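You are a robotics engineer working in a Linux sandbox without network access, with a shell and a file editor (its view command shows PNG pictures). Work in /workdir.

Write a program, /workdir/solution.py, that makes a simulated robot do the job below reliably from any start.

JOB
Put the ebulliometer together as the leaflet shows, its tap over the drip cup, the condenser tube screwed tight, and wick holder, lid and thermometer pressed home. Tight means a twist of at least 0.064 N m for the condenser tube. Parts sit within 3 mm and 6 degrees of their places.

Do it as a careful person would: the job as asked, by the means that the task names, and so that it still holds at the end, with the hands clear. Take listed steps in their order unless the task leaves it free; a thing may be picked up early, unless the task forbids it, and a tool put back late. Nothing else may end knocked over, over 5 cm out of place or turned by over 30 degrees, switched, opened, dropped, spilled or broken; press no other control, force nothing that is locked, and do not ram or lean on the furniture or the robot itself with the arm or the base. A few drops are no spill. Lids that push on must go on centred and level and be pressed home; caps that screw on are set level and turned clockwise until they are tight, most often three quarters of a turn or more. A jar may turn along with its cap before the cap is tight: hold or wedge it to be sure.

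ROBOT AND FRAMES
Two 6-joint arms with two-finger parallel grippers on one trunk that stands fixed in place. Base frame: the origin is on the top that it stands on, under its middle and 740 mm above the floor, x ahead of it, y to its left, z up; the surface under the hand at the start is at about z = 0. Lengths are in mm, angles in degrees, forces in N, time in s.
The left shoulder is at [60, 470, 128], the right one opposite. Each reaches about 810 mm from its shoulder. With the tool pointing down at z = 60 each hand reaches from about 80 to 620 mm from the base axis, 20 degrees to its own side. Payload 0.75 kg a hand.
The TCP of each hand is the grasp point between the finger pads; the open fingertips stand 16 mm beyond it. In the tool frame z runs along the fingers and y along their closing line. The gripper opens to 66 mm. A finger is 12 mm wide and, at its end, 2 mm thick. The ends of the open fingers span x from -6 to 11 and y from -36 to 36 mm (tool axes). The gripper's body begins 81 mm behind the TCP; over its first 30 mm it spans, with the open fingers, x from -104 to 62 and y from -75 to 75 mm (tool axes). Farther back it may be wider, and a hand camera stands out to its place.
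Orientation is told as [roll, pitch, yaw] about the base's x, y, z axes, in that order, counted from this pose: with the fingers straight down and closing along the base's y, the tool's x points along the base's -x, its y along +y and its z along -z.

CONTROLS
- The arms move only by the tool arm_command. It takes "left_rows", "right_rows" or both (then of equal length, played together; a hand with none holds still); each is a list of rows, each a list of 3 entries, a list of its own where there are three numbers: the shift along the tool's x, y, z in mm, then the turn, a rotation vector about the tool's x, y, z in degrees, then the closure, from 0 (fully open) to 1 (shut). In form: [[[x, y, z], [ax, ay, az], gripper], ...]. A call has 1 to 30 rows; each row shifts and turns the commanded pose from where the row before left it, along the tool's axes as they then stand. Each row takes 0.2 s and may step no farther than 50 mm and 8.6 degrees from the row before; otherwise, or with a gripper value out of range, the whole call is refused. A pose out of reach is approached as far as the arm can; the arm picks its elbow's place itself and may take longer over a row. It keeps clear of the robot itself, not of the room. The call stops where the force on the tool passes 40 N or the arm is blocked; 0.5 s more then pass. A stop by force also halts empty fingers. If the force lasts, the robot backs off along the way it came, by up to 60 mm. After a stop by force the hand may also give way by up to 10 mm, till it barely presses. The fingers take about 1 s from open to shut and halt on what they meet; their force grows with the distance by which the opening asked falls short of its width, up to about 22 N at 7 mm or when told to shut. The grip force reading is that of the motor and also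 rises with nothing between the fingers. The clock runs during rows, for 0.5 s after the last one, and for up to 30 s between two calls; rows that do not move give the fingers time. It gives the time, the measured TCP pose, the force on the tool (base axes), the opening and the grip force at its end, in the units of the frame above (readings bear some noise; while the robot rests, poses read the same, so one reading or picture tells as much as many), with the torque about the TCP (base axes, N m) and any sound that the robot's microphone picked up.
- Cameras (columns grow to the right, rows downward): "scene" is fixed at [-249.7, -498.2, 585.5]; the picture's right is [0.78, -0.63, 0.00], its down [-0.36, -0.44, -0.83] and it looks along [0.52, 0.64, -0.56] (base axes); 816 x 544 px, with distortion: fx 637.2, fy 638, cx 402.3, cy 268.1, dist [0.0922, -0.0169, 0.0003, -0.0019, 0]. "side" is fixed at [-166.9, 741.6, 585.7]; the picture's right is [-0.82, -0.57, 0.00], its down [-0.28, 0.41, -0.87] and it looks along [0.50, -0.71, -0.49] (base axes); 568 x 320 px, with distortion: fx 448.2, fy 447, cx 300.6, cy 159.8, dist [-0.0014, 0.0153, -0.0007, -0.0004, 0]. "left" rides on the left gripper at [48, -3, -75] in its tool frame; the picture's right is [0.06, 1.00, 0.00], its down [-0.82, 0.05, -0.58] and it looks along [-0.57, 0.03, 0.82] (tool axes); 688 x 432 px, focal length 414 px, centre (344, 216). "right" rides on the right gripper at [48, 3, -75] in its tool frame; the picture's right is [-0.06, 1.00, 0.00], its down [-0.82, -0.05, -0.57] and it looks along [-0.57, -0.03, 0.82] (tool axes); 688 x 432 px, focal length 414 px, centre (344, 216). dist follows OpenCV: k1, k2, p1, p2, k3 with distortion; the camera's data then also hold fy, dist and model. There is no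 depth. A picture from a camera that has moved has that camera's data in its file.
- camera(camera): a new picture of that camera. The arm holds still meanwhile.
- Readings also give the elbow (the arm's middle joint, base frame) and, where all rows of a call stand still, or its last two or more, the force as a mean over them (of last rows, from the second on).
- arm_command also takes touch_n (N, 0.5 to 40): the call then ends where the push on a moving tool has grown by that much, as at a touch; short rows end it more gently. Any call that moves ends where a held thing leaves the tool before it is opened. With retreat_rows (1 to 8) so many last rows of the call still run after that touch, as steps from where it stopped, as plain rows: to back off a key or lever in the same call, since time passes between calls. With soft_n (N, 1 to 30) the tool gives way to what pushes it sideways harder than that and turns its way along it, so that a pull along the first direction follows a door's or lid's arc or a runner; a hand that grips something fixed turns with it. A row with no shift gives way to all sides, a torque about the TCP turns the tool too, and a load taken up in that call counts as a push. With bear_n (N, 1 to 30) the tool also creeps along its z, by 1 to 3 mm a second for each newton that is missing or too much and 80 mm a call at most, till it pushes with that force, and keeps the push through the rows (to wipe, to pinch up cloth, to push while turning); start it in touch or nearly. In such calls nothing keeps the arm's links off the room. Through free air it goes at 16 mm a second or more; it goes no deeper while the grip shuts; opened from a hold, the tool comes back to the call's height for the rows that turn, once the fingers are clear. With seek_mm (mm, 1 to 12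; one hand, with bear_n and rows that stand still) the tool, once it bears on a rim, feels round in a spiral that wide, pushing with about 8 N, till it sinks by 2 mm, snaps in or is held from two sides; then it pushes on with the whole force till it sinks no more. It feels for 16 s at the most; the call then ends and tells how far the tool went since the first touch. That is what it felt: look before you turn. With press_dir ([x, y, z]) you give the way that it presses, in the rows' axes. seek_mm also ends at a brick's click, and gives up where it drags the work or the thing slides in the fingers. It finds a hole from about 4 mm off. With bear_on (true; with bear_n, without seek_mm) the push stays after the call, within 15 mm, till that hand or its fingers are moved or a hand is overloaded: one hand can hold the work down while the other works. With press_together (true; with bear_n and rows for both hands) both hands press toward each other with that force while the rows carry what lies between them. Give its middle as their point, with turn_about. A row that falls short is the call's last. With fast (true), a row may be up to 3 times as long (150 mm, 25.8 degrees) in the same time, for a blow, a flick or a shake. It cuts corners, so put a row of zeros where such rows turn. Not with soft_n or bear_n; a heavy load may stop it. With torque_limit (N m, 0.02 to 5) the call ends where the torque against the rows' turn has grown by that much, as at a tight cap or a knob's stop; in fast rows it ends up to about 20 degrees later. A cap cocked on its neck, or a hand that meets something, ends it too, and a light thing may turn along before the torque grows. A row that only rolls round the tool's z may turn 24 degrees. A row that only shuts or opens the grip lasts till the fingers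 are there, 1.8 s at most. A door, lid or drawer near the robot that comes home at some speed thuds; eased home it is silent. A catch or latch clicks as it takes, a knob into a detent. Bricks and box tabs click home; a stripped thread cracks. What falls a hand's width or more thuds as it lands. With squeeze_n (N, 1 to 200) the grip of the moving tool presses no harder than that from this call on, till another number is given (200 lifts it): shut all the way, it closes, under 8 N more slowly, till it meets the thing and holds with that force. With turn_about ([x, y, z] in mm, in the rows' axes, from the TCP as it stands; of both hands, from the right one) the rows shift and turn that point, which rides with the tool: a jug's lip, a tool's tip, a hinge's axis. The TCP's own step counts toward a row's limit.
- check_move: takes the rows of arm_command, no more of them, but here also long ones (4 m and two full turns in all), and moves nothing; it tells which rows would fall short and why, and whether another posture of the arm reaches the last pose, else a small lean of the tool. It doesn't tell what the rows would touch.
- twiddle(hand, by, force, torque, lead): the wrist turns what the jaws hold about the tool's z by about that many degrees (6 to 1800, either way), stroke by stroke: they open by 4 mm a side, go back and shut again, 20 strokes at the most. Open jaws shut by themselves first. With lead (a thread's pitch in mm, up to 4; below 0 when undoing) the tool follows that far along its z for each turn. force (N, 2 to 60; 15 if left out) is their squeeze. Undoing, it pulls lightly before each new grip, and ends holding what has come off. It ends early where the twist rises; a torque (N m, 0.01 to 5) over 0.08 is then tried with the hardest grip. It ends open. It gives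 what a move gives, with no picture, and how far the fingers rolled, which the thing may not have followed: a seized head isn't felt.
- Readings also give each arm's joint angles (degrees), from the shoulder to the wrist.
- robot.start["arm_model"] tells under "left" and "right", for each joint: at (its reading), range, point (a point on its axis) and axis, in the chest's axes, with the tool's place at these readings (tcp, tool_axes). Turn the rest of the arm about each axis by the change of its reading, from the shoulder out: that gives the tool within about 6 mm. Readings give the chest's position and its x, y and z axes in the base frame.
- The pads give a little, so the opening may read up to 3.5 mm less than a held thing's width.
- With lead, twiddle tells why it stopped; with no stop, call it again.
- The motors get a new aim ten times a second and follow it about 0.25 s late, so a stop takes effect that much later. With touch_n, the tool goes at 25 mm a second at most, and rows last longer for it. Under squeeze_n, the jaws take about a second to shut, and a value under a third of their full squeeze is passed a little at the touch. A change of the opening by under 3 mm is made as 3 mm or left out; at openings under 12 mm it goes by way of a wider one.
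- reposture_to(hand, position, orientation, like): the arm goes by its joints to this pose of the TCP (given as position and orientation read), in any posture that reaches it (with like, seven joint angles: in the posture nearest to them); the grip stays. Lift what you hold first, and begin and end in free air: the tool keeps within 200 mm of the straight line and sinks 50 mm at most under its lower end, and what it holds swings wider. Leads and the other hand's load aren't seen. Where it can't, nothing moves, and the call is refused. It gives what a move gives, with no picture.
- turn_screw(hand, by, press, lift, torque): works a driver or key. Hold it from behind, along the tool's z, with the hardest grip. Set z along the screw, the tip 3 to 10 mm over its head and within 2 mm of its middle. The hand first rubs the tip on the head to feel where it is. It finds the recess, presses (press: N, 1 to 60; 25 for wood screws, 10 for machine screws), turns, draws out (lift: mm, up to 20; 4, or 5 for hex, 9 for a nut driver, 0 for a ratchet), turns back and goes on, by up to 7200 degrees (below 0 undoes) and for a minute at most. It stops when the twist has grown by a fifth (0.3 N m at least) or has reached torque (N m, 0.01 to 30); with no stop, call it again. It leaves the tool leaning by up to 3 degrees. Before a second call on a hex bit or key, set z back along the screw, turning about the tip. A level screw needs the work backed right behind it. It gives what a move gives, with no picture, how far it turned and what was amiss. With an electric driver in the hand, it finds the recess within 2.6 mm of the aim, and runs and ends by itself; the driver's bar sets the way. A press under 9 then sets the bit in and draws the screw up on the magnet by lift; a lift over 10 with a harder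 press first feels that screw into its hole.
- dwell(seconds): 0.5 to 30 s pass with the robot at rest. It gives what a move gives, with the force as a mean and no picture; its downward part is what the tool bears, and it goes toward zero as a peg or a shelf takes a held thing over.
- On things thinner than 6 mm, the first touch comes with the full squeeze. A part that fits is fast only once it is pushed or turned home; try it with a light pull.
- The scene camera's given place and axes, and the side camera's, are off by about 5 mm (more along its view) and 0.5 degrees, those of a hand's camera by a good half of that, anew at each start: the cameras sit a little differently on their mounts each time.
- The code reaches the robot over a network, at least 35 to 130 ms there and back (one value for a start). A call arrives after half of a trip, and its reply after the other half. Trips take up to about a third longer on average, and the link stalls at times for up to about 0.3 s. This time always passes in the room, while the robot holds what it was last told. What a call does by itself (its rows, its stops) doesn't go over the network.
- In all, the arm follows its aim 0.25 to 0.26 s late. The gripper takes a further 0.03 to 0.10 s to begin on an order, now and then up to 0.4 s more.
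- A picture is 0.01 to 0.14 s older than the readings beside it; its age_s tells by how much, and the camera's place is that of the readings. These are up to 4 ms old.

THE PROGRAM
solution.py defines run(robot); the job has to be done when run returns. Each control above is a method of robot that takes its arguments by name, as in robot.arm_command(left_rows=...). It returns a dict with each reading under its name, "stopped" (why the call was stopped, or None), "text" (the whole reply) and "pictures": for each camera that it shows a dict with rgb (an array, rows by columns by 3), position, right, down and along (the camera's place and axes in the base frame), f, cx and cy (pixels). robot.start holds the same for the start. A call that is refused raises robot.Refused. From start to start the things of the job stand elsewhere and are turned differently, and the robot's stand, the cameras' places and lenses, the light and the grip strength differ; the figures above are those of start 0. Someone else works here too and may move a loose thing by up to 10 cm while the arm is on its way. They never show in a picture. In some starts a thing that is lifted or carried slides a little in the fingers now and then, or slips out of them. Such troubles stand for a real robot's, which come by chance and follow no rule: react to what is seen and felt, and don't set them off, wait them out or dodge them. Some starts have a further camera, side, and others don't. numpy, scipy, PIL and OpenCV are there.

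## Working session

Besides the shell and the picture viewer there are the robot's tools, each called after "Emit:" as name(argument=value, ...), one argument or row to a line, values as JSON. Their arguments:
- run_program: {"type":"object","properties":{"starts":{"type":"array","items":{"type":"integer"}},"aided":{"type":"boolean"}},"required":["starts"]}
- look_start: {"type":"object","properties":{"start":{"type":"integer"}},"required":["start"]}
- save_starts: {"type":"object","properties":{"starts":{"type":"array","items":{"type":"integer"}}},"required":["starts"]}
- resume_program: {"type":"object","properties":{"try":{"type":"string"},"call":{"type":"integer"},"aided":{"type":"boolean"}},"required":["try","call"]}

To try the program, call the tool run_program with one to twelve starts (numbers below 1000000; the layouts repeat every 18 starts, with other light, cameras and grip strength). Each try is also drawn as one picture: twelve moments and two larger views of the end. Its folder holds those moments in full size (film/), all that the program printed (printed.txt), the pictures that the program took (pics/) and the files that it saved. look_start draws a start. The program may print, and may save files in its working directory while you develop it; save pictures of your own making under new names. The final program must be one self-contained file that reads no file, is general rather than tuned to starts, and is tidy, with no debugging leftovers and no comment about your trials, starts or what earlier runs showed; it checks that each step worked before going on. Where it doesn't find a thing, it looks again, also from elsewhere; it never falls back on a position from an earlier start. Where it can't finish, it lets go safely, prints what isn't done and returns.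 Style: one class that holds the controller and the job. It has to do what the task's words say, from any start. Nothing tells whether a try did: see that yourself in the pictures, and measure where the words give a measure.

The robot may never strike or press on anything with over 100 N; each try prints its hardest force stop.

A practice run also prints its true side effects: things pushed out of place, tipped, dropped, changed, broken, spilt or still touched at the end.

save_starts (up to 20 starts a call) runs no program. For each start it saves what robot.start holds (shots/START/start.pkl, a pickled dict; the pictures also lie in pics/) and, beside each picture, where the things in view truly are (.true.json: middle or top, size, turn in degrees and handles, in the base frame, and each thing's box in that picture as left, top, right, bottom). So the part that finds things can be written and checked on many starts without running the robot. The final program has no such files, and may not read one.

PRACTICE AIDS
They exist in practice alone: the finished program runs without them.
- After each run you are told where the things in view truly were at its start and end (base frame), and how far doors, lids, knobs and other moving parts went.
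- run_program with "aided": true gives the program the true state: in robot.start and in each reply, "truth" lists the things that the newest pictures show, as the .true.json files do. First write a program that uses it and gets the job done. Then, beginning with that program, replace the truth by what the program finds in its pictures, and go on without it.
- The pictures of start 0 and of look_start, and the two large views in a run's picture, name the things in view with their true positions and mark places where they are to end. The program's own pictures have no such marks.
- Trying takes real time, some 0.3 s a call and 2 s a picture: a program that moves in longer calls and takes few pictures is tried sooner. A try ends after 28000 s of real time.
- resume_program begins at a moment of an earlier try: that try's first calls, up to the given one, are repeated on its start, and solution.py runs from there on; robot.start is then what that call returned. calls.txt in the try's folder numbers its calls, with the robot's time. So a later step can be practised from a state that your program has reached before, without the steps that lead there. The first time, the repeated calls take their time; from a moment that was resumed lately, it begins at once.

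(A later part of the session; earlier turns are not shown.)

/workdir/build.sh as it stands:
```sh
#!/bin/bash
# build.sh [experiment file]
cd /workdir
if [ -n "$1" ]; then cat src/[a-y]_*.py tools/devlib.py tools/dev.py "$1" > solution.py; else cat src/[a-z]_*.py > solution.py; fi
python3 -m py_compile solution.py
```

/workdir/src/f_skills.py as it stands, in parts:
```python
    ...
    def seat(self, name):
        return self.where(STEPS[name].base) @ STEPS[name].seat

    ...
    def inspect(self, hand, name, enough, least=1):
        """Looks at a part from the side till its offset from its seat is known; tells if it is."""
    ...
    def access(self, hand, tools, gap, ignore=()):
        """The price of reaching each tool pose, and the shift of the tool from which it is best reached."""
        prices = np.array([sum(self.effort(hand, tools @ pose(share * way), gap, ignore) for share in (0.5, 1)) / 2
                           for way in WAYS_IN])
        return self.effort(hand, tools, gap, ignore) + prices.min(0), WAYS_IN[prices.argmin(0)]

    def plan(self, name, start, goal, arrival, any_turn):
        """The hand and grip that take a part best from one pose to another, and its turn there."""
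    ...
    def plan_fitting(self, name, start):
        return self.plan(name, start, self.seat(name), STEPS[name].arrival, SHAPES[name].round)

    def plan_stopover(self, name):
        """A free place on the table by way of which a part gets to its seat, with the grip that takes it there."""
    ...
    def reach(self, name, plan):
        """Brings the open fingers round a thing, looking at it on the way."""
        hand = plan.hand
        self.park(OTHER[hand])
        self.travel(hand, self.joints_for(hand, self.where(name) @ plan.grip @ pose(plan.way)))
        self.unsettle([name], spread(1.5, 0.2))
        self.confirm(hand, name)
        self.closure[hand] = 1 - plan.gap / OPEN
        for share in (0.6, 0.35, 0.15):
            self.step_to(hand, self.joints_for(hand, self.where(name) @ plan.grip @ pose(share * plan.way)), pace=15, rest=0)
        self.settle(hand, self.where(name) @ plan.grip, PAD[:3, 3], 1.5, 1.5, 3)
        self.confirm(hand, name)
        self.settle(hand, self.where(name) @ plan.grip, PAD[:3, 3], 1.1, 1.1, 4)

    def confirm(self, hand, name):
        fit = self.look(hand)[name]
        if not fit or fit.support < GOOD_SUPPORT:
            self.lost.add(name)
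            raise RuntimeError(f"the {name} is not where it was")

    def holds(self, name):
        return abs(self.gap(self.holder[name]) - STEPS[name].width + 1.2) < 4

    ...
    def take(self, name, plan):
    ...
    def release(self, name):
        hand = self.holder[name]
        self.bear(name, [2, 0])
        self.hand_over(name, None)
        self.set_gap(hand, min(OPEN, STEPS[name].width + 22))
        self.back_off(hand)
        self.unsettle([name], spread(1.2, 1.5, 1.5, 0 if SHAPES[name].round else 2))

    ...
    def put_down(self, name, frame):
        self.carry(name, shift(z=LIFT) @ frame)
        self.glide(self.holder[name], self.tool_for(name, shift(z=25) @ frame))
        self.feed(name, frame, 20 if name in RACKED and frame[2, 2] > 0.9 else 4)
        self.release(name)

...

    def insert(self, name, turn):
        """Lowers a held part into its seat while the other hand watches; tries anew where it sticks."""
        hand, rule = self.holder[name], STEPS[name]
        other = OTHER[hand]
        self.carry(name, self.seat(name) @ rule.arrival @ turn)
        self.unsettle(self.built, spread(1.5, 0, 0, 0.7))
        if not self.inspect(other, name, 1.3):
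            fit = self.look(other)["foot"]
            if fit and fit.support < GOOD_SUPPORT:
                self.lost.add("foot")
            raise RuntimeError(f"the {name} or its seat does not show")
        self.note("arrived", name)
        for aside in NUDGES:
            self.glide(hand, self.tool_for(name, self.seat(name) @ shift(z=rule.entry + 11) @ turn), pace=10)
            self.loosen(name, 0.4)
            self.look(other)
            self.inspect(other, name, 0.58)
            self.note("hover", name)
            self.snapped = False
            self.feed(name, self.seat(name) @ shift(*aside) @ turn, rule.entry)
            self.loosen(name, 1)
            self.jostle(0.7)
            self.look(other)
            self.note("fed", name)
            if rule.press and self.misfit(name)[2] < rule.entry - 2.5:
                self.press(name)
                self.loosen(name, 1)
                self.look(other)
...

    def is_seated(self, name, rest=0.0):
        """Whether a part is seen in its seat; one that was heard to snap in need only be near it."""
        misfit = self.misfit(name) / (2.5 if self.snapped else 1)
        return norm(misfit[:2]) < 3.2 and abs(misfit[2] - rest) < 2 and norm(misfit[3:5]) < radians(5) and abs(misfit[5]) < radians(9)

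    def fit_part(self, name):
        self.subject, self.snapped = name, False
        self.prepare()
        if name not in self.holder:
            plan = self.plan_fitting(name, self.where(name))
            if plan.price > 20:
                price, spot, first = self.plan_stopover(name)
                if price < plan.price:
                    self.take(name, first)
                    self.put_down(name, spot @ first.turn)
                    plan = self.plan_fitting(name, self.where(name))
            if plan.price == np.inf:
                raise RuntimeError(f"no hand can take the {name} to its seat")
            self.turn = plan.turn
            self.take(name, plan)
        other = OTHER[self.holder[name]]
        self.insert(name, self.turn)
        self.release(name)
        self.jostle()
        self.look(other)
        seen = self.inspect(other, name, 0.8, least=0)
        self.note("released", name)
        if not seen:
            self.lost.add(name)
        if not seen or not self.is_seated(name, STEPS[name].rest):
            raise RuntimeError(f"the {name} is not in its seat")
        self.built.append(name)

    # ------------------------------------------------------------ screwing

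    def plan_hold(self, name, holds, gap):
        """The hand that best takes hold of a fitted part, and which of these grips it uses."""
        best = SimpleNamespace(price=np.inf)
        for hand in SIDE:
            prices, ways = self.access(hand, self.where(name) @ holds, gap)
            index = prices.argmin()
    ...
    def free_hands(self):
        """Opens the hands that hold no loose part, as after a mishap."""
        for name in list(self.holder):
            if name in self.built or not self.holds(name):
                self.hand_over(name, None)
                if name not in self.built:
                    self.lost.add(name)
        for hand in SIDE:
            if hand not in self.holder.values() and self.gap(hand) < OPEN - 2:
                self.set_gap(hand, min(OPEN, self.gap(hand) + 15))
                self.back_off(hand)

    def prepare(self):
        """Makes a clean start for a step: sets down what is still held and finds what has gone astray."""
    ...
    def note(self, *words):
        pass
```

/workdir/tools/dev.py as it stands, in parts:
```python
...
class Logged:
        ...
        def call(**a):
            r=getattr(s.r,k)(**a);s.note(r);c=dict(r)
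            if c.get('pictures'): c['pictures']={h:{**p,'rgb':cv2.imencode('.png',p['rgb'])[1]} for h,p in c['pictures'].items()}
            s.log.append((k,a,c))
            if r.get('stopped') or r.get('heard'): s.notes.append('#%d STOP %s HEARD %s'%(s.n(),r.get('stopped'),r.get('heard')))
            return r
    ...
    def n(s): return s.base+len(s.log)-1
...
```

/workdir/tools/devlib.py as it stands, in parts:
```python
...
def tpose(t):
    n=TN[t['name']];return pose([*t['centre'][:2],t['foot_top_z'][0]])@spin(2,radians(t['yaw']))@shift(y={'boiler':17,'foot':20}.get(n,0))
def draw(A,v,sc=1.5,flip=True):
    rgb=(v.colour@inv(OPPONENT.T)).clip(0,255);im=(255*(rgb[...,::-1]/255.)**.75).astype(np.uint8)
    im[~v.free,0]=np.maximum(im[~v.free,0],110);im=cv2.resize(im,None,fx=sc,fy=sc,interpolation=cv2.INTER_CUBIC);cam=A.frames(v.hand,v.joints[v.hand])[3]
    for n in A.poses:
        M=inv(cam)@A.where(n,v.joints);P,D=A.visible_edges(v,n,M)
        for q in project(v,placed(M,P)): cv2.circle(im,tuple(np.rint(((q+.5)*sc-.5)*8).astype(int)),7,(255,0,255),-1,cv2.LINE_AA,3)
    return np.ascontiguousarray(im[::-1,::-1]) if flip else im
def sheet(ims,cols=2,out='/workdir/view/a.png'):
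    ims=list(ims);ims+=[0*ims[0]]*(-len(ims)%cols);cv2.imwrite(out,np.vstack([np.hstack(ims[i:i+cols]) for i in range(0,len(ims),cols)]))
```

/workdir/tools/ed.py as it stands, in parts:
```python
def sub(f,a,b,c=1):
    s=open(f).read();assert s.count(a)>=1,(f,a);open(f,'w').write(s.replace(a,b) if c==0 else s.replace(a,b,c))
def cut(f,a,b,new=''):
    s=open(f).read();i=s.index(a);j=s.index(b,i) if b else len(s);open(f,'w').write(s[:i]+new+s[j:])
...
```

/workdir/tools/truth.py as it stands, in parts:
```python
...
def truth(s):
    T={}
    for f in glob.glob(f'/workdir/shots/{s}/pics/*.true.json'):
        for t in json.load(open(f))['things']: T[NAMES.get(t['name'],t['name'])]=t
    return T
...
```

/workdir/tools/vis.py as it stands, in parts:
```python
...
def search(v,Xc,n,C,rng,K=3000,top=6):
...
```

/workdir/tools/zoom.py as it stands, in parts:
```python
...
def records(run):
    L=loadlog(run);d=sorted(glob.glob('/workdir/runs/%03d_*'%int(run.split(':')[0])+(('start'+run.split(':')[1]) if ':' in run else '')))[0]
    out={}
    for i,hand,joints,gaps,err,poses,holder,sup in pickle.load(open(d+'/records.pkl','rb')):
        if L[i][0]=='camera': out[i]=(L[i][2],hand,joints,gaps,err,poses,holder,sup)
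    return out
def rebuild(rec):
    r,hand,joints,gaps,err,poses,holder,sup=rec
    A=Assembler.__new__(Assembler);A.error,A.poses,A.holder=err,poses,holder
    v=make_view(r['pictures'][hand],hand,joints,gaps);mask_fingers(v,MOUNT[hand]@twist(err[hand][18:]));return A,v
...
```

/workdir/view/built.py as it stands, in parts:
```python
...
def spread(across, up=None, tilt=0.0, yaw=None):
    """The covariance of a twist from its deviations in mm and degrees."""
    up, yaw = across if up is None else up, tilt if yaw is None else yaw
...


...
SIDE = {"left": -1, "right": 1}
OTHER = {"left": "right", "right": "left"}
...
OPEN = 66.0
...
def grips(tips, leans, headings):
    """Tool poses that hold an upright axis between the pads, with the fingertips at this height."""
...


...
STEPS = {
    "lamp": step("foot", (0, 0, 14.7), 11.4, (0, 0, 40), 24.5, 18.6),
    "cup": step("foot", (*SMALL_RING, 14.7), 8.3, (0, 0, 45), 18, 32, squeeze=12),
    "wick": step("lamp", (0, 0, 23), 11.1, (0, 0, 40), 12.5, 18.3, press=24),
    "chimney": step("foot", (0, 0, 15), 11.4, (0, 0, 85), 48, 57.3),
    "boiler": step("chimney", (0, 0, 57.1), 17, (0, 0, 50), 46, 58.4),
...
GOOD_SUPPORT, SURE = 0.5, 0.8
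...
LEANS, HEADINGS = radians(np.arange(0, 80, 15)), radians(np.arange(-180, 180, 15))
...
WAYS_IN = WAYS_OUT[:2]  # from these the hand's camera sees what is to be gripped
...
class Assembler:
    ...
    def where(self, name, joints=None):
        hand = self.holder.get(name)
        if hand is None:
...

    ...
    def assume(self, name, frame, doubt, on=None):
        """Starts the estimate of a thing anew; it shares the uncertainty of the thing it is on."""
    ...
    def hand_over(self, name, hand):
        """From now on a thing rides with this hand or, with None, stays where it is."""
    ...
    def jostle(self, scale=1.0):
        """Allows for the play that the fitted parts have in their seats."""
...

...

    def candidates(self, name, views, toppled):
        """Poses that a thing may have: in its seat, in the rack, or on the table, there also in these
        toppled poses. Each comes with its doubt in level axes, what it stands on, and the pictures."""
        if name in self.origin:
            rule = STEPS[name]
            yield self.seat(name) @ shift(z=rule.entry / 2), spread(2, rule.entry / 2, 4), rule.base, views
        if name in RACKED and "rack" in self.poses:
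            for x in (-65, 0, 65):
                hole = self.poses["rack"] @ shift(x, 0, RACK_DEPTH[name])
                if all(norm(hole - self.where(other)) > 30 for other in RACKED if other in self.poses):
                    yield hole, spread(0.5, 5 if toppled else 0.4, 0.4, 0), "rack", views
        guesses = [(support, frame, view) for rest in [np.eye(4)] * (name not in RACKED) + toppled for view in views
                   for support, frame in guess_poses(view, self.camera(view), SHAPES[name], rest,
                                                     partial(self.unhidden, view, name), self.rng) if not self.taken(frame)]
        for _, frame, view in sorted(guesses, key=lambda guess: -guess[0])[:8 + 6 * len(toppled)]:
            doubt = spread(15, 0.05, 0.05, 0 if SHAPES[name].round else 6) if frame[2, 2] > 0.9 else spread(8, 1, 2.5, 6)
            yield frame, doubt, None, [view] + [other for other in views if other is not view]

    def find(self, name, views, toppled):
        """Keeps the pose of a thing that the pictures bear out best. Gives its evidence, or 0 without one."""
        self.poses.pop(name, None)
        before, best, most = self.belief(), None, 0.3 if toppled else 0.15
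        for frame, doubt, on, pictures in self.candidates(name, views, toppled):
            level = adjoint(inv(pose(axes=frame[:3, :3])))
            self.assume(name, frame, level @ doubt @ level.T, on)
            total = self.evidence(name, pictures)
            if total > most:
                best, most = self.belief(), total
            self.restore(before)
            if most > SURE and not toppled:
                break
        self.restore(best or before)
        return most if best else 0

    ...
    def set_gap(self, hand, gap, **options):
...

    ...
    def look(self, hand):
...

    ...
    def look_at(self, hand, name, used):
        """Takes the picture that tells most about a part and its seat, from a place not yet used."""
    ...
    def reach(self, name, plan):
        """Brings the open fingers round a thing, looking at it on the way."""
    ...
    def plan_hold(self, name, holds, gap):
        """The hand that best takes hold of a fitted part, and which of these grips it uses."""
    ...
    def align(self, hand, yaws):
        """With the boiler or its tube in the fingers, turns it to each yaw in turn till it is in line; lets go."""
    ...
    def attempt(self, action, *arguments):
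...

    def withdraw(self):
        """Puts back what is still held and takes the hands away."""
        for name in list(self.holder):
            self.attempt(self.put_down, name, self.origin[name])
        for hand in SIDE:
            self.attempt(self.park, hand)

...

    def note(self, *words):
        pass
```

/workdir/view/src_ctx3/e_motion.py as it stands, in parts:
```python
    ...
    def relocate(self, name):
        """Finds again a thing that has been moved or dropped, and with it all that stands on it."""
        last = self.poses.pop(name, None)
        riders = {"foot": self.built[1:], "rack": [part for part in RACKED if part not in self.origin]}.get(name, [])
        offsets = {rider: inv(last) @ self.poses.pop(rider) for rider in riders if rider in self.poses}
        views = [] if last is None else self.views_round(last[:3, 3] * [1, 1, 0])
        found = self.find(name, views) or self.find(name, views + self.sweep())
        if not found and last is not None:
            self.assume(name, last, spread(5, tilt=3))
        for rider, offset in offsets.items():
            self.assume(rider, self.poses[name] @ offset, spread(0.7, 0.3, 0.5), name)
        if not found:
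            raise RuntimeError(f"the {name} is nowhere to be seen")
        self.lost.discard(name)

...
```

```bash
cd /workdir && tail -60 runs/021_start62/notes.txt | cut -c1-220; cat tools/zoom.py
```

```text
#456   view r rack 0.94/44 ther 0.61/68 lid 0.83/82
#461   view r rack 0.91/33 ther 0.66/32 lid 0.00/88
#461 928s TROUBLE  the lid is not where it was
#474 952s refind lid w[ -50.3 -278.8 -227.4] a[ 0.1 -0.4  0. ] sd 8.48 T[ -51.  -278.  -227.3] tilt 0 yaw 145 1.88
#474 952s plan lid right lean -30 price 2.3 way [  0.   0. -55.]
#478   view r lid 0.84/81
#483   view r lid 0.80/90
#490   view r tube 0.82/31 jack 0.85/22 leaf 0.99/17 lid 0.78/67
#492   view l rack 0.77/155 ther 0.65/147 leaf 1.00/17 tube 0.61/59 boil 0.72/172 jack 0.87/112 lid 0.76/70
#492 983s arrived lid w[ 3.1  3.3 52. ] a[-0.6  0.3  0. ] sd 0.97 T[ 3.   3.  51.7] tilt 1 yaw -112 F[4.  8.  3.4] gap 41.4
#494   view l tube 0.29/18 jack 0.86/96 boil 0.73/171 rack 0.77/154 ther 0.65/147 leaf 1.00/18 lid 0.70/74
#497   view l tube 0.52/26 jack 0.75/113 boil 0.66/104 rack 0.87/95 ther 0.65/85 leaf 0.93/64 lid 0.75/55
#499   view l tube 0.61/22 jack 0.75/111 boil 0.77/154 rack 0.85/90 ther 0.62/147 leaf 0.93/50 lid 0.70/59
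#501   view l tube 0.35/19 jack 0.74/96 boil 0.77/171 rack 0.91/96 ther 0.66/115 leaf 0.89/50 lid 0.78/59
#503   view l tube 0.62/19 jack 0.80/98 boil 0.77/182 rack 0.81/82 ther 0.65/76 leaf 0.98/51 lid 0.74/67
#503 1000s hover lid w[-1.3 -1.  23.8] a[0.5 0.5 0. ] sd 0.73 T[-1.  -1.  23.7] tilt 1 yaw -110 F[2.2 5.7 0.2] gap 41.4
#504 1001s feed lid w[-0.1 -0.6 19.4] a[-0.1  0.1  0. ] sd 0.73 x 0.0  F[-2.6 -6.6 -3.5] gap 41.4
#505 1002s feed lid w[ 1.3  0.7 19.8] a[0.3 0.2 0. ] sd 0.73 x 3.4  F[1.  0.8 3.5] gap 41.4
#506 1003s feed lid w[ 1.   0.7 16. ] a[ 0.1 -0.1  0. ] sd 0.73 x 2.6  F[0.6 1.3 2.8] gap 41.4
#507 1004s feed lid w[ 0.  -0.3 10.6] a[-0.  -0.2  0. ] sd 0.72 x 0.2  F[3.6 9.3 3.5] gap 41.4
#508 1005s feed lid w[ 0.1  0.3 10.2] a[ 0.1 -0.1  0. ] sd 0.72 x 2.8  F[3.9 6.8 3.7] gap 41.4
#509 1005s feed lid w[-0.1  0.3  6.1] a[-0.1  0.   0. ] sd 0.72 x 1.7  F[3.4 8.8 3.3] gap 41.4
#510 1006s feed lid w[-0.2  0.4  3. ] a[-0.1  0.   0. ] sd 0.72 x 1.6  F[3.  7.9 2.7] gap 41.4
#511 1008s feed lid w[-0.2  0.3  1.7] a[0.1 0.1 0. ] sd 0.72 x 3.3  F[2.5 7.5 4.3] gap 41.4
#512 1009s feed lid w[-0.1  0.5  1.7] a[0.5 0.3 0. ] sd 0.72 x 6.3  F[2.6 6.9 5.8] gap 41.4
#513 1011s bear lid w[0.2 1.1 1.9] a[0.7 0.4 0. ] sd 0.72 x 8.0  F[0.6 1.3 3.3] gap 41.4
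#514   view l rack 0.81/78 boil 0.76/180 tube 0.55/51 jack 0.76/45 ther 0.71/29 leaf 0.97/52 lid 0.68/58
#514 1012s fed lid w[-0.1  1.1  1.6] a[1.1 0.7 0. ] sd 1.01 T[0.  1.  0.7] tilt 1 yaw -110 F[0.6 1.3 3.3] gap 41.4
#515 1015s bear lid w[-0.5  0.7  1. ] a[1.  0.7 0. ] sd 1.01 x 12.0  F[-0.2  1.9 11.1] gap 41.4
#516 STOP None HEARD snap
#516 1017s bear lid w[-0.2  0.8  0. ] a[1.  0.8 0. ] sd 1.01 x 16.0  F[ 1.2  0.7 14. ] gap 41.4
#517   view l tube 0.66/52 boil 0.77/181 jack 0.76/45 rack 0.82/76 ther 0.85/18 leaf 0.97/52 lid 0.65/59
#517 1018s pressed lid w[-0.2  0.4 -0.1] a[-0.1  0.1  0. ] sd 1.06 T[ 0.   0.  -0.3] tilt 0 yaw -111 F[ 1.2  0.7 14. ] gap 41.4
#518 1020s bear lid w[0. 1. 0.] a[0.1 0.1 0. ] sd 1.06 x 2.0  F[1.4 2.5 3.5] gap 41.4
#519 1023s bear lid w[0.1 0.4 0. ] a[-0.1  0.   0. ] sd 1.06 x 0.0  F[-1.7 -5.7 -3.9] gap 41.4
#523   view l rack 0.82/80 ther 0.60/137 leaf 0.97/53 boil 0.79/179 tube 0.62/51 jack 0.83/44 lid 0.66/77
#527   view l tube 0.53/54 boil 0.86/92 jack 0.96/46 lid 0.86/79
#527 1032s released lid w[-0.1  0.1 -0.1] a[0.2 0.  0. ] sd 0.79 T[ 0.   0.  -0.3] tilt 0 yaw -110
#527 CHECKPOINT ['foot', 'lamp', 'cup', 'wick', 'chimney', 'boiler', 'tube', 'jacket', 'lid']
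#527 1032s plan thermometer right lean -60 price 1.6 way [  0.   0. -55.]
#531   view r ther 0.26/53
#531 1039s TROUBLE  the thermometer is not where it was
#542 1064s refind thermometer w[ 193.5 -206.2 -130.6] a[0.1 0.  0. ] sd 2.45 T[ 193.4 -206.5 -130.6] tilt 0 yaw 65 0.75
#542 1070s refind thermometer w[ 193.5 -206.1 -130.5] a[0.1 0.  0. ] sd 2.45 T[ 193.4 -206.5 -130.6] tilt 0 yaw 65 0.75
#587 1167s refind thermometer w[ 193.7 -206.  -130.7] a[-0.   0.1  0. ] sd 2.42 T[ 193.4 -206.5 -130.6] tilt 0 yaw 65 1.9
#587 1167s plan thermometer right lean -60 price 1.6 way [  0.   0. -55.]
#590   view r ther 0.28/54
#590 1181s TROUBLE  the thermometer is not where it was
#603 1207s refind thermometer w[ 193.5 -206.2 -130.6] a[-0. -0.  0.] sd 2.44 T[ 193.4 -206.5 -130.6] tilt 0 yaw 65 0.84
#603 1208s plan thermometer right lean -60 price 1.6 way [  0.   0. -55.]
#607   view r ther 0.28/54
#607 1216s TROUBLE  the thermometer is not where it was
#618 1239s refind thermometer w[ 193.6 -206.2 -130.1] a[0.1 0.1 0. ] sd 2.45 T[ 193.4 -206.5 -130.6] tilt 0 yaw 65 1.06
#618 1239s plan thermometer right lean -60 price 1.6 way [  0.   0. -55.]
#622   view r ther 0.32/54
#622 1249s TROUBLE  the thermometer is not where it was
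#634 1273s refind thermometer w[ 193.6 -206.1 -130.1] a[0.  0.1 0. ] sd 2.45 T[ 193.4 -206.5 -130.6] tilt 0 yaw 65 0.95
#634 1273s plan thermometer right lean -60 price 1.6 way [  0.   0. -55.]
#638   view r ther 0.38/54
#638 1282s TROUBLE  the thermometer is not where it was
# zoom.py run name cols scale half call... : crops round a part, raw and with the fitted edges
exec(open('tools/core.py').read())
def records(run):
    L=loadlog(run);d=sorted(glob.glob('/workdir/runs/%03d_*'%int(run.split(':')[0])+(('start'+run.split(':')[1]) if ':' in run else '')))[0]
    out={}
    for i,hand,joints,gaps,err,poses,holder,sup in pickle.load(open(d+'/records.pkl','rb')):
        if L[i][0]=='camera': out[i]=(L[i][2],hand,joints,gaps,err,poses,holder,sup)
    return out
def rebuild(rec):
    r,hand,joints,gaps,err,poses,holder,sup=rec
    A=Assembler.__new__(Assembler);A.error,A.poses,A.holder=err,poses,holder
    v=make_view(r['pictures'][hand],hand,joints,gaps);mask_fingers(v,MOUNT[hand]@twist(err[hand][18:]));return A,v
if __name__=='__main__' and 'zoom' in sys.argv[0]:
    R=records(sys.argv[1]);n,_,zz=sys.argv[2].partition(':');cols=int(sys.argv[3]);size=int(sys.argv[4]);half=float(sys.argv[5]);ims=[]
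    for c in sys.argv[6:]:
        i=min(R,key=lambda k:abs(k-int(c)));A,v=rebuild(R[i]);cam=A.frames(v.hand,v.joints[v.hand])[3]
        p=placed(inv(cam)@A.where(n,v.joints),np.array([[0,0,float(zz)]]) if zz else SHAPES[n].centre[None])[0];u=project(v,p);sc=size/(2*half*v.focal/p[2])
        M=np.array([[-sc,0,size/2+sc*u[0]],[0,-sc,size/2+sc*u[1]]]);im=cv2.warpAffine((255*(R[i][0]['pictures'][v.hand]['rgb'][...,::-1]/255.)**.7).astype(np.uint8),M,(size,size),flags=cv2.INTER_CUBIC);o=im.copy()
        for m in A.poses:
            F=inv(cam)@A.where(m,v.joints);P,D=A.visible_edges(v,m,F)
            for q in project(v,placed(F,P)): cv2.circle(o,tuple(np.rint((M@[*q,1])*8).astype(int)),9,(255,0,255) if m==n else (255,255,0),-1,cv2.LINE_AA,3)
        cv2.putText(im,'%d %s'%(i,v.hand),(3,14),0,.45,(0,255,255),1);ims.append(np.vstack([im,o]))
    sheet(ims,cols)
```

```bash
cd /workdir && export OMP_NUM_THREADS=1 && cat > tools/whole.py <<'EOF'
# whole.py run:start call... : whole pictures raw and with edges
import sys
argv=sys.argv;sys.argv=['x'];exec(open('tools/zoom.py').read())
R=records(argv[1]);ims=[]
for c in argv[2:]:
    i=min(R,key=lambda k:abs(k-int(c)));A,v=rebuild(R[i])
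    raw=np.ascontiguousarray((255*(R[i][0]['pictures'][v.hand]['rgb'][...,::-1]/255.)**.75).astype(np.uint8)[::-1,::-1])
    ims+=[raw,draw(A,v,1)]
sheet(ims,2)
EOF
python3 tools/whole.py 21:62 531 638
```

```text
(no output)
```

View /workdir/view/a.png

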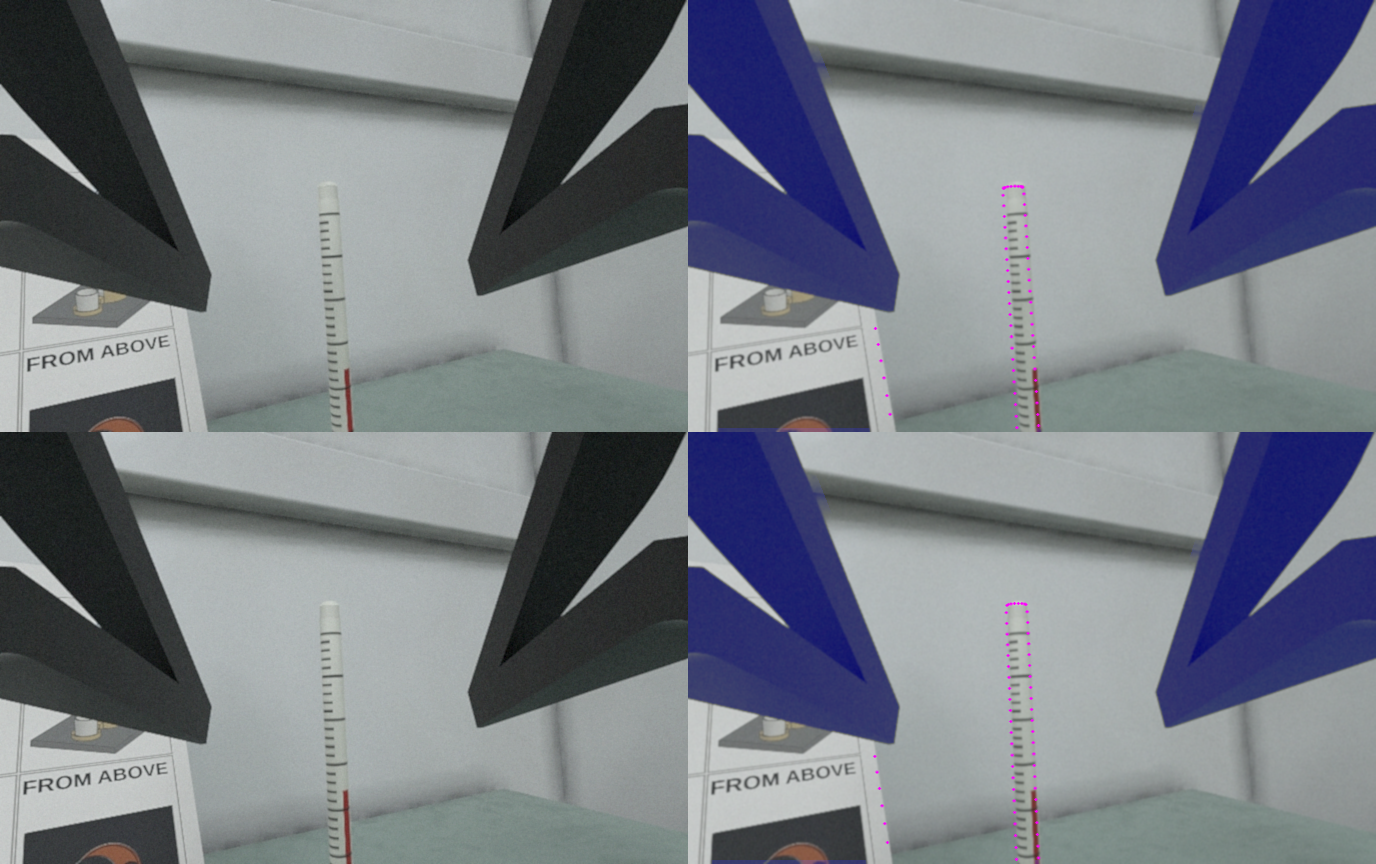

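```bash
cd /workdir && cat > tools/conf.py <<'EOF'
import re,glob,sys,collections
S=collections.defaultdict(list)
for f in sorted(sum((glob.glob('runs/%03d_*/notes.txt'%int(a)) for a in sys.argv[1:]),[])):
    L=open(f).read().split('\n');name=None
    for l in L:
        m=re.search(r' plan (\w+) (\w)\w+ lean (-?\d+)',l)
        if m: name=m[1];k=0;hand=m[2];lean=m[3];continue
        if name and ' view '+hand in l:
            m=re.search(name[:4]+r' (\d\.\d\d)/(\d+)',l);S[name,k].append((float(m[1]) if m else -1,f[5:-10].replace('start',''),lean));k+=1
            if k==2: name=None
        if 'TROUBLE' in l: name=None
for k in sorted(S):
    v=sorted(S[k]);print(k,len(v),'median %.2f'%v[len(v)//2][0],' '.join('%.2f(%s,%s)'%x for x in v[:7]))
EOF
python3 tools/conf.py 17 18 21; grep -h -B6 -A6 "TROUBLE" runs/021_start52/notes.txt runs/021_start58/notes.txt | grep -v " feed " | cut -c1-200
```

```text
('boiler', 0) 34 median 0.84 0.00(018_16,15) 0.10(018_17,30) 0.73(018_32,45) 0.77(018_23,30) 0.78(017_12,30) 0.78(018_31,45) 0.78(021_52,-15)
('boiler', 1) 32 median 0.81 0.68(017_14,45) 0.69(017_11,45) 0.69(017_12,30) 0.71(017_0,30) 0.72(021_57,-45) 0.73(018_23,30) 0.73(018_32,45)
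('chimney', 0) 35 median 0.88 0.02(021_51,-45) 0.66(017_14,30) 0.76(017_9,15) 0.78(017_9,15) 0.79(017_12,45) 0.82(021_52,-30) 0.84(018_19,15)
('chimney', 1) 34 median 0.86 0.61(017_9,15) 0.68(018_22,0) 0.72(017_9,15) 0.74(021_58,-0) 0.78(017_7,30) 0.78(021_52,-30) 0.79(017_11,15)
('cup', 0) 39 median 0.89 0.00(017_6,15) 0.09(021_56,-45) 0.72(021_52,-15) 0.74(017_12,30) 0.75(017_6,15) 0.77(018_21,30) 0.78(017_2,30)
('cup', 1) 37 median 0.86 0.58(017_12,30) 0.70(017_6,15) 0.73(017_13,30) 0.73(017_7,45) 0.74(017_2,30) 0.74(018_15,45) 0.76(021_61,-45)
('jacket', 0) 35 median 0.85 0.19(018_15,45) 0.23(018_15,45) 0.62(017_11,30) 0.64(018_15,45) 0.64(018_15,45) 0.69(018_32,30) 0.72(017_14,30)
('jacket', 1) 33 median 0.82 0.62(018_27,30) 0.64(018_15,45) 0.69(018_32,30) 0.70(021_57,-45) 0.73(017_9,30) 0.74(018_15,45) 0.75(021_59,-30)
('lamp', 0) 38 median 0.77 0.00(021_52,-15) 0.54(018_22,15) 0.57(017_6,15) 0.57(021_57,-45) 0.65(017_12,15) 0.66(018_31,15) 0.68(017_11,15)
('lamp', 1) 37 median 0.75 0.52(021_57,-45) 0.58(017_6,15) 0.66(017_11,15) 0.69(017_14,15) 0.69(017_8,15) 0.70(018_22,15) 0.70(018_32,15)
('lid', 0) 34 median 0.95 0.00(017_0,45) 0.83(021_62,-30) 0.84(021_62,-30) 0.88(018_22,15) 0.88(021_52,-30) 0.88(021_55,-30) 0.90(018_16,30)
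('lid', 1) 33 median 0.94 0.00(021_62,-30) 0.78(017_14,30) 0.80(017_8,30) 0.80(021_62,-30) 0.81(018_16,30) 0.81(018_22,15) 0.81(018_32,30)
('thermometer', 0) 34 median 0.70 0.26(021_62,-60) 0.28(021_62,-60) 0.28(021_62,-60) 0.32(021_62,-60) 0.38(021_62,-60) 0.51(018_16,45) 0.52(018_27,45)
('thermometer', 1) 29 median 0.84 0.66(018_27,45) 0.70(017_0,60) 0.70(018_22,60) 0.72(021_58,-60) 0.73(018_19,45) 0.73(018_31,45) 0.77(017_14,45)
('tube', 0) 65 median 0.74 0.60(017_9,45) 0.63(018_27,45) 0.64(017_9,0) 0.64(018_22,45) 0.66(018_17,60) 0.66(018_19,45) 0.67(018_31,45)
('tube', 1) 65 median 0.75 0.61(017_2,0) 0.61(017_9,45) 0.62(017_0,0) 0.65(017_0,45) 0.65(017_7,0) 0.66(017_11,0) 0.66(017_12,0)
('wick', 0) 40 median 0.76 0.71(018_22,30) 0.71(018_31,30) 0.71(018_32,30) 0.72(021_62,-30) 0.73(018_24,30) 0.74(017_0,30) 0.74(017_9,30)
('wick', 1) 40 median 0.79 0.65(017_10,30) 0.65(017_9,30) 0.66(017_5,30) 0.68(017_2,30) 0.69(017_12,30) 0.69(017_8,30) 0.70(017_0,30)
#0 survey foot 2 rack 4 leaf 2 boil 1 chim 3 cup 1 jack 3 lamp 1 lid 4 tube 4 ther 3 wick 3
#52 CHECKPOINT survey
#52 238s plan lamp left lean -15 price 1.3 way [  0.   0. -55.]
#55   view l lamp 0.00/165
#55 256s TROUBLE  the lamp is not where it was
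#65 286s refind lamp w[ 31.6 405.3 -14.7] a[ 0. -0.  0.] sd 1.13 T[ 30.9 403.3 -14.7] tilt 0 yaw -75 0.56
#74 319s refind lamp w[ 31.4 404.7 -14.7] a[ 0. -0.  0.] sd 1.00 T[ 30.9 403.3 -14.7] tilt 0 yaw -75 0.95
#74 319s plan lamp left lean -15 price 1.5 way [  0.   0. -55.]
#76   view l cup 0.75/42 lamp 0.76/156
#81   view l lamp 0.78/163
#87   view l foot 0.89/33 jack 0.77/109 lamp 0.82/113
--
#213   view l chim 0.73/175 jack 0.73/42 foot 0.77/196 lamp 0.58/99 cup 0.71/86 wick 0.36/53
#215   view l foot 0.82/173 cup 0.77/87 lamp 0.63/99 jack 0.68/70 wick 0.62/77
#219   view l cup 0.69/35 foot 0.83/167 lamp 0.57/98 jack 0.71/37 lid 0.74/81 leaf 0.83/32 rack 0.65/152 tube 0.53/124 ther 0.45/80 wick 0.60/86
#221   view l cup 0.71/39 foot 0.85/164 lamp 0.64/95 chim 0.71/112 lid 0.74/89 leaf 0.76/30 wick 0.73/73
#225   view l cup 0.78/88 foot 0.83/174 lamp 0.63/95 jack 0.71/95 wick 0.48/77
#225 596s released wick w[ 1.4 -0.8 -2.3] a[7.2 6.5 0. ] sd 2.16 T[0. 0. 0.] tilt 0 yaw 10
#225 596s TROUBLE  the wick is not in its seat
#239 635s refind wick w[-0.2 -0.3 -0. ] a[-0.2  0.2  0. ] sd 1.29 T[0. 0. 0.] tilt 0 yaw 10 0.74
#255 687s refind wick w[-0.2 -0.2  0.3] a[-0.2  0.1  0. ] sd 1.14 T[0. 0. 0.] tilt 0 yaw 10 2.1
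#255 688s plan wick left lean -15 price 0.8 way [  0.   0. -55.]
#257   view l foot 0.87/81 lamp 0.73/100 jack 0.77/119 rack 0.90/102 tube 0.60/63 ther 0.63/25 wick 0.76/97
#262   view l foot 0.83/83 lamp 0.78/107 jack 0.77/119 wick 0.79/91
#270   view l foot 0.56/51 lamp 0.05/118 jack 0.77/107 wick 0.68/70
--
#151   view r chim 0.75/18 foot 0.79/172 leaf 0.98/49 cup 0.69/57
#154   view r chim 0.77/95 foot 0.82/173 lamp 0.53/123 leaf 0.84/31 boil 0.63/91 cup 0.78/83
#158   view r foot 0.79/197 lamp 0.66/134 jack 0.80/53 boil 0.59/313 cup 0.74/83
#160   view r foot 0.69/145 lamp 0.56/123 jack 0.79/47 boil 0.63/310 cup 0.81/79
#164   view r foot 0.83/148 lamp 0.49/115 chim 0.81/83 leaf 0.74/43 boil 0.57/304 cup 0.64/83
#164 464s released cup w[ 1.6 -3.4 -0.1] a[-3.6 -4.2  0. ] sd 1.07 T[ 0.1 -0.8  0.3] tilt 0 yaw 133
#164 464s TROUBLE  the cup is not in its seat
#164 464s plan cup left lean -15 price 0.9 way [  0.   0. -55.]
#167   view l foot 0.86/173 lamp 0.83/150 leaf 0.99/32 boil 0.70/47 cup 0.91/85
#172   view l foot 0.88/135 lamp 0.82/140 leaf 0.93/24 cup 0.93/87
#176   view l foot 0.89/84 leaf 0.99/16 cup 0.88/63
#178   view r leaf 0.97/44 boil 0.75/80 foot 0.82/223 lamp 0.65/112 cup 0.64/41
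#181   view r chim 0.88/18 foot 0.82/245 lamp 0.65/140 leaf 0.87/40 cup 0.78/88
```

```bash
cd /workdir && cp -r src view/src_ctx5 && cat tools/ed.py && python3 - <<'EOF'
exec(open('tools/ed.py').read())
sub(d,'''        self.snapped = False
''','''        self.watcher = None  # the hand that watches it
        self.snapped = False  # whether it was heard to snap in
        self.blind = []  # grips on the way to which a thing did not show
''')
sub(d,'''    def candidates(self, name, views, toppled):
        """Poses that a thing may have: in its seat, in the rack, or on the table, there also in these
        toppled poses. Each comes with its doubt in level axes, what it stands on, and the pictures."""
''','''    def candidates(self, name, last, views, toppled):
        """Poses that a thing may have: its last one, in its seat, in the rack, or on the table, there also
        toppled. Each comes with its doubt in level axes, what it stands on, and the pictures."""
        if last is not None:
            yield last, spread(2, 1, 2), None, views
''')
sub(d,'''        self.poses.pop(name, None)
        before, best, most''','''        last = self.poses.pop(name, None)
        before, best, most''')
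sub(d,'self.candidates(name, views, toppled)','self.candidates(name, last, views, toppled)')
sub(f,'''                           for way in WAYS_IN])
''','''                           for way in WAYS_IN])
        for blind in self.blind:
            prices += 8 * ((norm(tools[..., :3, 3] - blind[:3, 3], axis=-1) < 20) & (tools[..., :3, 2] @ blind[:3, 2] > 0.8))
''')
sub(f,'self.confirm(hand, name)','self.confirm(name, plan)',0)
sub(f,'''    def confirm(self, hand, name):
        fit = self.look(hand)[name]
        if not fit or fit.support < GOOD_SUPPORT:
            self.lost.add(name)
            raise RuntimeError(f"the {name} is not where it was")''','''    def confirm(self, name, plan):
        fit = self.look(plan.hand)[name]
        if not fit or fit.support < GOOD_SUPPORT:
            self.lost.add(name)
            self.blind.append(self.where(name) @ plan.grip)
            raise RuntimeError(f"the {name} does not show where it was")''')
cut(f,'    def is_seated(self, name, rest=0.0):','    # ------------------------------------------------------------ screwing','''    def is_seated(self, name, rest=0.0):
        misfit = self.misfit(name)
        return (norm(misfit[:2]) < 3.2 and abs(misfit[2] - rest) < 2
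                and norm(misfit[3:5]) < radians(5) and abs(misfit[5]) < radians(9))

    def pick_up(self, name):
        """Takes a part with a grip that suits its seat too; where there is none, by way of a stopover."""
        plan = self.plan_fitting(name, self.where(name))
        if plan.price > 20:
            price, spot, first = self.plan_stopover(name)
            if price < plan.price:
                self.take(name, first)
                self.put_down(name, spot @ first.turn)
                plan = self.plan_fitting(name, self.where(name))
        if plan.price == np.inf:
            raise RuntimeError(f"no hand can take the {name} to its seat")
        self.turn, self.watcher = plan.turn, OTHER[plan.hand]
        self.take(name, plan)

    def fit_part(self, name):
        """Puts a part in its seat, unless an earlier attempt has done so, and makes sure of it."""
        rule, self.subject = STEPS[name], name
        self.prepare()
        if not self.snapped and (rule.press or name in self.holder or not self.is_seated(name, rule.rest)):
            if name not in self.holder:
                self.pick_up(name)
            self.insert(name)
            self.release(name)
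            self.jostle()
        if self.snapped:
            self.assume(name, self.seat(name), spread(0.4, 0.2, 0.5, 0), rule.base)
        self.look(self.watcher)
        seen = self.snapped or self.inspect(self.watcher, name, 0.8, least=0) and self.is_seated(name, rule.rest)
        self.note("released", name)
        if not seen:
            self.lost.add(name)
            raise RuntimeError(f"the {name} does not show in its seat")
        self.built.append(name)
        self.snapped = False

''')
sub(f,'''    def insert(self, name, turn):
        """Lowers a held part into its seat while the other hand watches; tries anew where it sticks."""
        hand, rule = self.holder[name], STEPS[name]
        other = OTHER[hand]
''','''    def insert(self, name):
        """Lowers a held part into its seat while the other hand watches; tries anew where it sticks."""
        hand, other, rule, turn = self.holder[name], self.watcher, STEPS[name], self.turn
''')
sub(f,'''            if name in self.built or not self.holds(name):
                self.hand_over(name, None)
                if name not in self.built:
                    self.lost.add(name)
''','''            fitted = self.snapped or name in self.built
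            if fitted or not self.holds(name):
                self.hand_over(name, None)
                if not fitted:
                    self.lost.add(name)
''')
EOF
grep -n "def fit_part" -B3 -A26 src/f_skills.py | head -60; grep -n "screwing" src/f_skills.py; grep -h "HEARD" runs/0{17,18,20,21}_*/notes.txt | sed 's/.*HEARD//' | sort | uniq -c
```

```text
def sub(f,a,b,c=1):
    s=open(f).read();assert s.count(a)>=1,(f,a);open(f,'w').write(s.replace(a,b) if c==0 else s.replace(a,b,c))
def cut(f,a,b,new=''):
    s=open(f).read();i=s.index(a);j=s.index(b,i) if b else len(s);open(f,'w').write(s[:i]+new+s[j:])
ga,sh,pi,d,e,f='src/a_geometry.py','src/b_shapes.py','src/c_pictures.py','src/d_estimate.py','src/e_motion.py','src/f_skills.py'
307-        self.turn, self.watcher = plan.turn, OTHER[plan.hand]
308-        self.take(name, plan)
309-
310:    def fit_part(self, name):
311-        """Puts a part in its seat, unless an earlier attempt has done so, and makes sure of it."""
312-        rule, self.subject = STEPS[name], name
313-        self.prepare()
314-        if not self.snapped and (rule.press or name in self.holder or not self.is_seated(name, rule.rest)):
315-            if name not in self.holder:
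316-                self.pick_up(name)
317-            self.insert(name)
318-            self.release(name)
319-            self.jostle()
320-        if self.snapped:
321-            self.assume(name, self.seat(name), spread(0.4, 0.2, 0.5, 0), rule.base)
322-        self.look(self.watcher)
323-        seen = self.snapped or self.inspect(self.watcher, name, 0.8, least=0) and self.is_seated(name, rule.rest)
324-        self.note("released", name)
325-        if not seen:
326-            self.lost.add(name)
327-            raise RuntimeError(f"the {name} does not show in its seat")
328-        self.built.append(name)
329-        self.snapped = False
330-
331-    # ------------------------------------------------------------ screwing
332-
333-    def plan_hold(self, name, holds, gap):
334-        """The hand that best takes hold of a fitted part, and which of these grips it uses."""
335-        best = SimpleNamespace(price=np.inf)
336-        for hand in SIDE:
331:    # ------------------------------------------------------------ screwing
492:        to_do.insert(list(STEPS).index("tube") + 1, ("screwing the tube tight", self.screw_tube))
     39  None
    109  snap
      8  thud
```

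```bash
cd /workdir && python3 - <<'EOF'
exec(open('tools/ed.py').read())
sub(d,'self.watcher = None  #','self.watcher = "left"  #')
cut(f,'    def withdraw(self):','    def note(self','''    def put_back(self):
        for name in list(self.holder):
            self.put_down(name, self.origin[name])

    def assemble(self):
        to_do = [("finding the parts", self.survey)] + [(f"fitting the {name}", self.fit_part, name) for name in STEPS]
        to_do.insert(list(STEPS).index("jacket") + 1, ("screwing the tube tight", self.screw_tube))
        to_do.append(("setting the tap over the cup", self.aim_tap))
        while to_do and self.attempt(*to_do[0][1:]):
            to_do.pop(0)
            self.note("CHECKPOINT", "")
        self.attempt(self.put_back)
        for hand in SIDE:
            self.attempt(self.park, hand)
        print("Not done: " + ", ".join(entry[0] for entry in to_do) + "." if to_do else "The ebulliometer is assembled.")

''')
EOF
cat > exp/faults.py <<'EOF'
def experiment(A,R):
    s=A.survey
    def survey(): s();R.notes.clear();R.notes.append('#0 survey '+' '.join('%s %.0f'%(n[:4],norm((tpose(R.truth[n])-A.poses[n])[:3,3])) for n in A.poses if n in R.truth));A.drawing=2;A.lost and print('lost',A.lost)
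    A.survey=survey
    rng=np.random.default_rng(int(R.start['left_position'][0]*1000+R.start['right_position'][0]*10))
    unseen={rng.choice(['lamp','cup','chimney','boiler','tube','jacket'])};broken={rng.choice(['wick','lid','thermometer'])};blind={rng.choice(list(STEPS))};turn=rng.choice([-8,8])
    print('forced: unseen',*unseen,'broken',*broken,'blind',*blind,'turn',turn)
    I,P,C,T=A.inspect,A.press,A.confirm,A.aim_tap
    def inspect(hand,name,enough,least=1):
        r=I(hand,name,enough,least)
        if least==0 and name in unseen: unseen.clear();return False
        return r
    def press(name):
        P(name)
        if A.snapped and name in broken: broken.clear();raise RuntimeError('forced after snap')
    def confirm(name,plan):
        if name in blind:
            blind.clear();A.lost.add(name);A.blind.append(A.where(name)@plan.grip);raise RuntimeError('forced blind')
        C(name,plan)
    todo=[1]
    def aim_tap():
        if todo:
            todo.clear();A.subject='boiler'
            plan=A.plan_hold('boiler',grips(STEPS['boiler'].tips,LEANS[:,None],HEADINGS).reshape(-1,4,4),OPEN);A.note('plan','boiler',plan)
            A.reach('boiler',plan);A.look_at(OTHER[plan.hand],'boiler',[]);A.set_gap(plan.hand,0,squeeze_n=200);A.align(plan.hand,[radians(turn)]*2);A.note('forced','boiler')
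        T()
    A.inspect,A.press,A.confirm,A.aim_tap=inspect,press,confirm,aim_tap
    A.assemble()
EOF
./build.sh exp/faults.py
```

```text
(no output)
```

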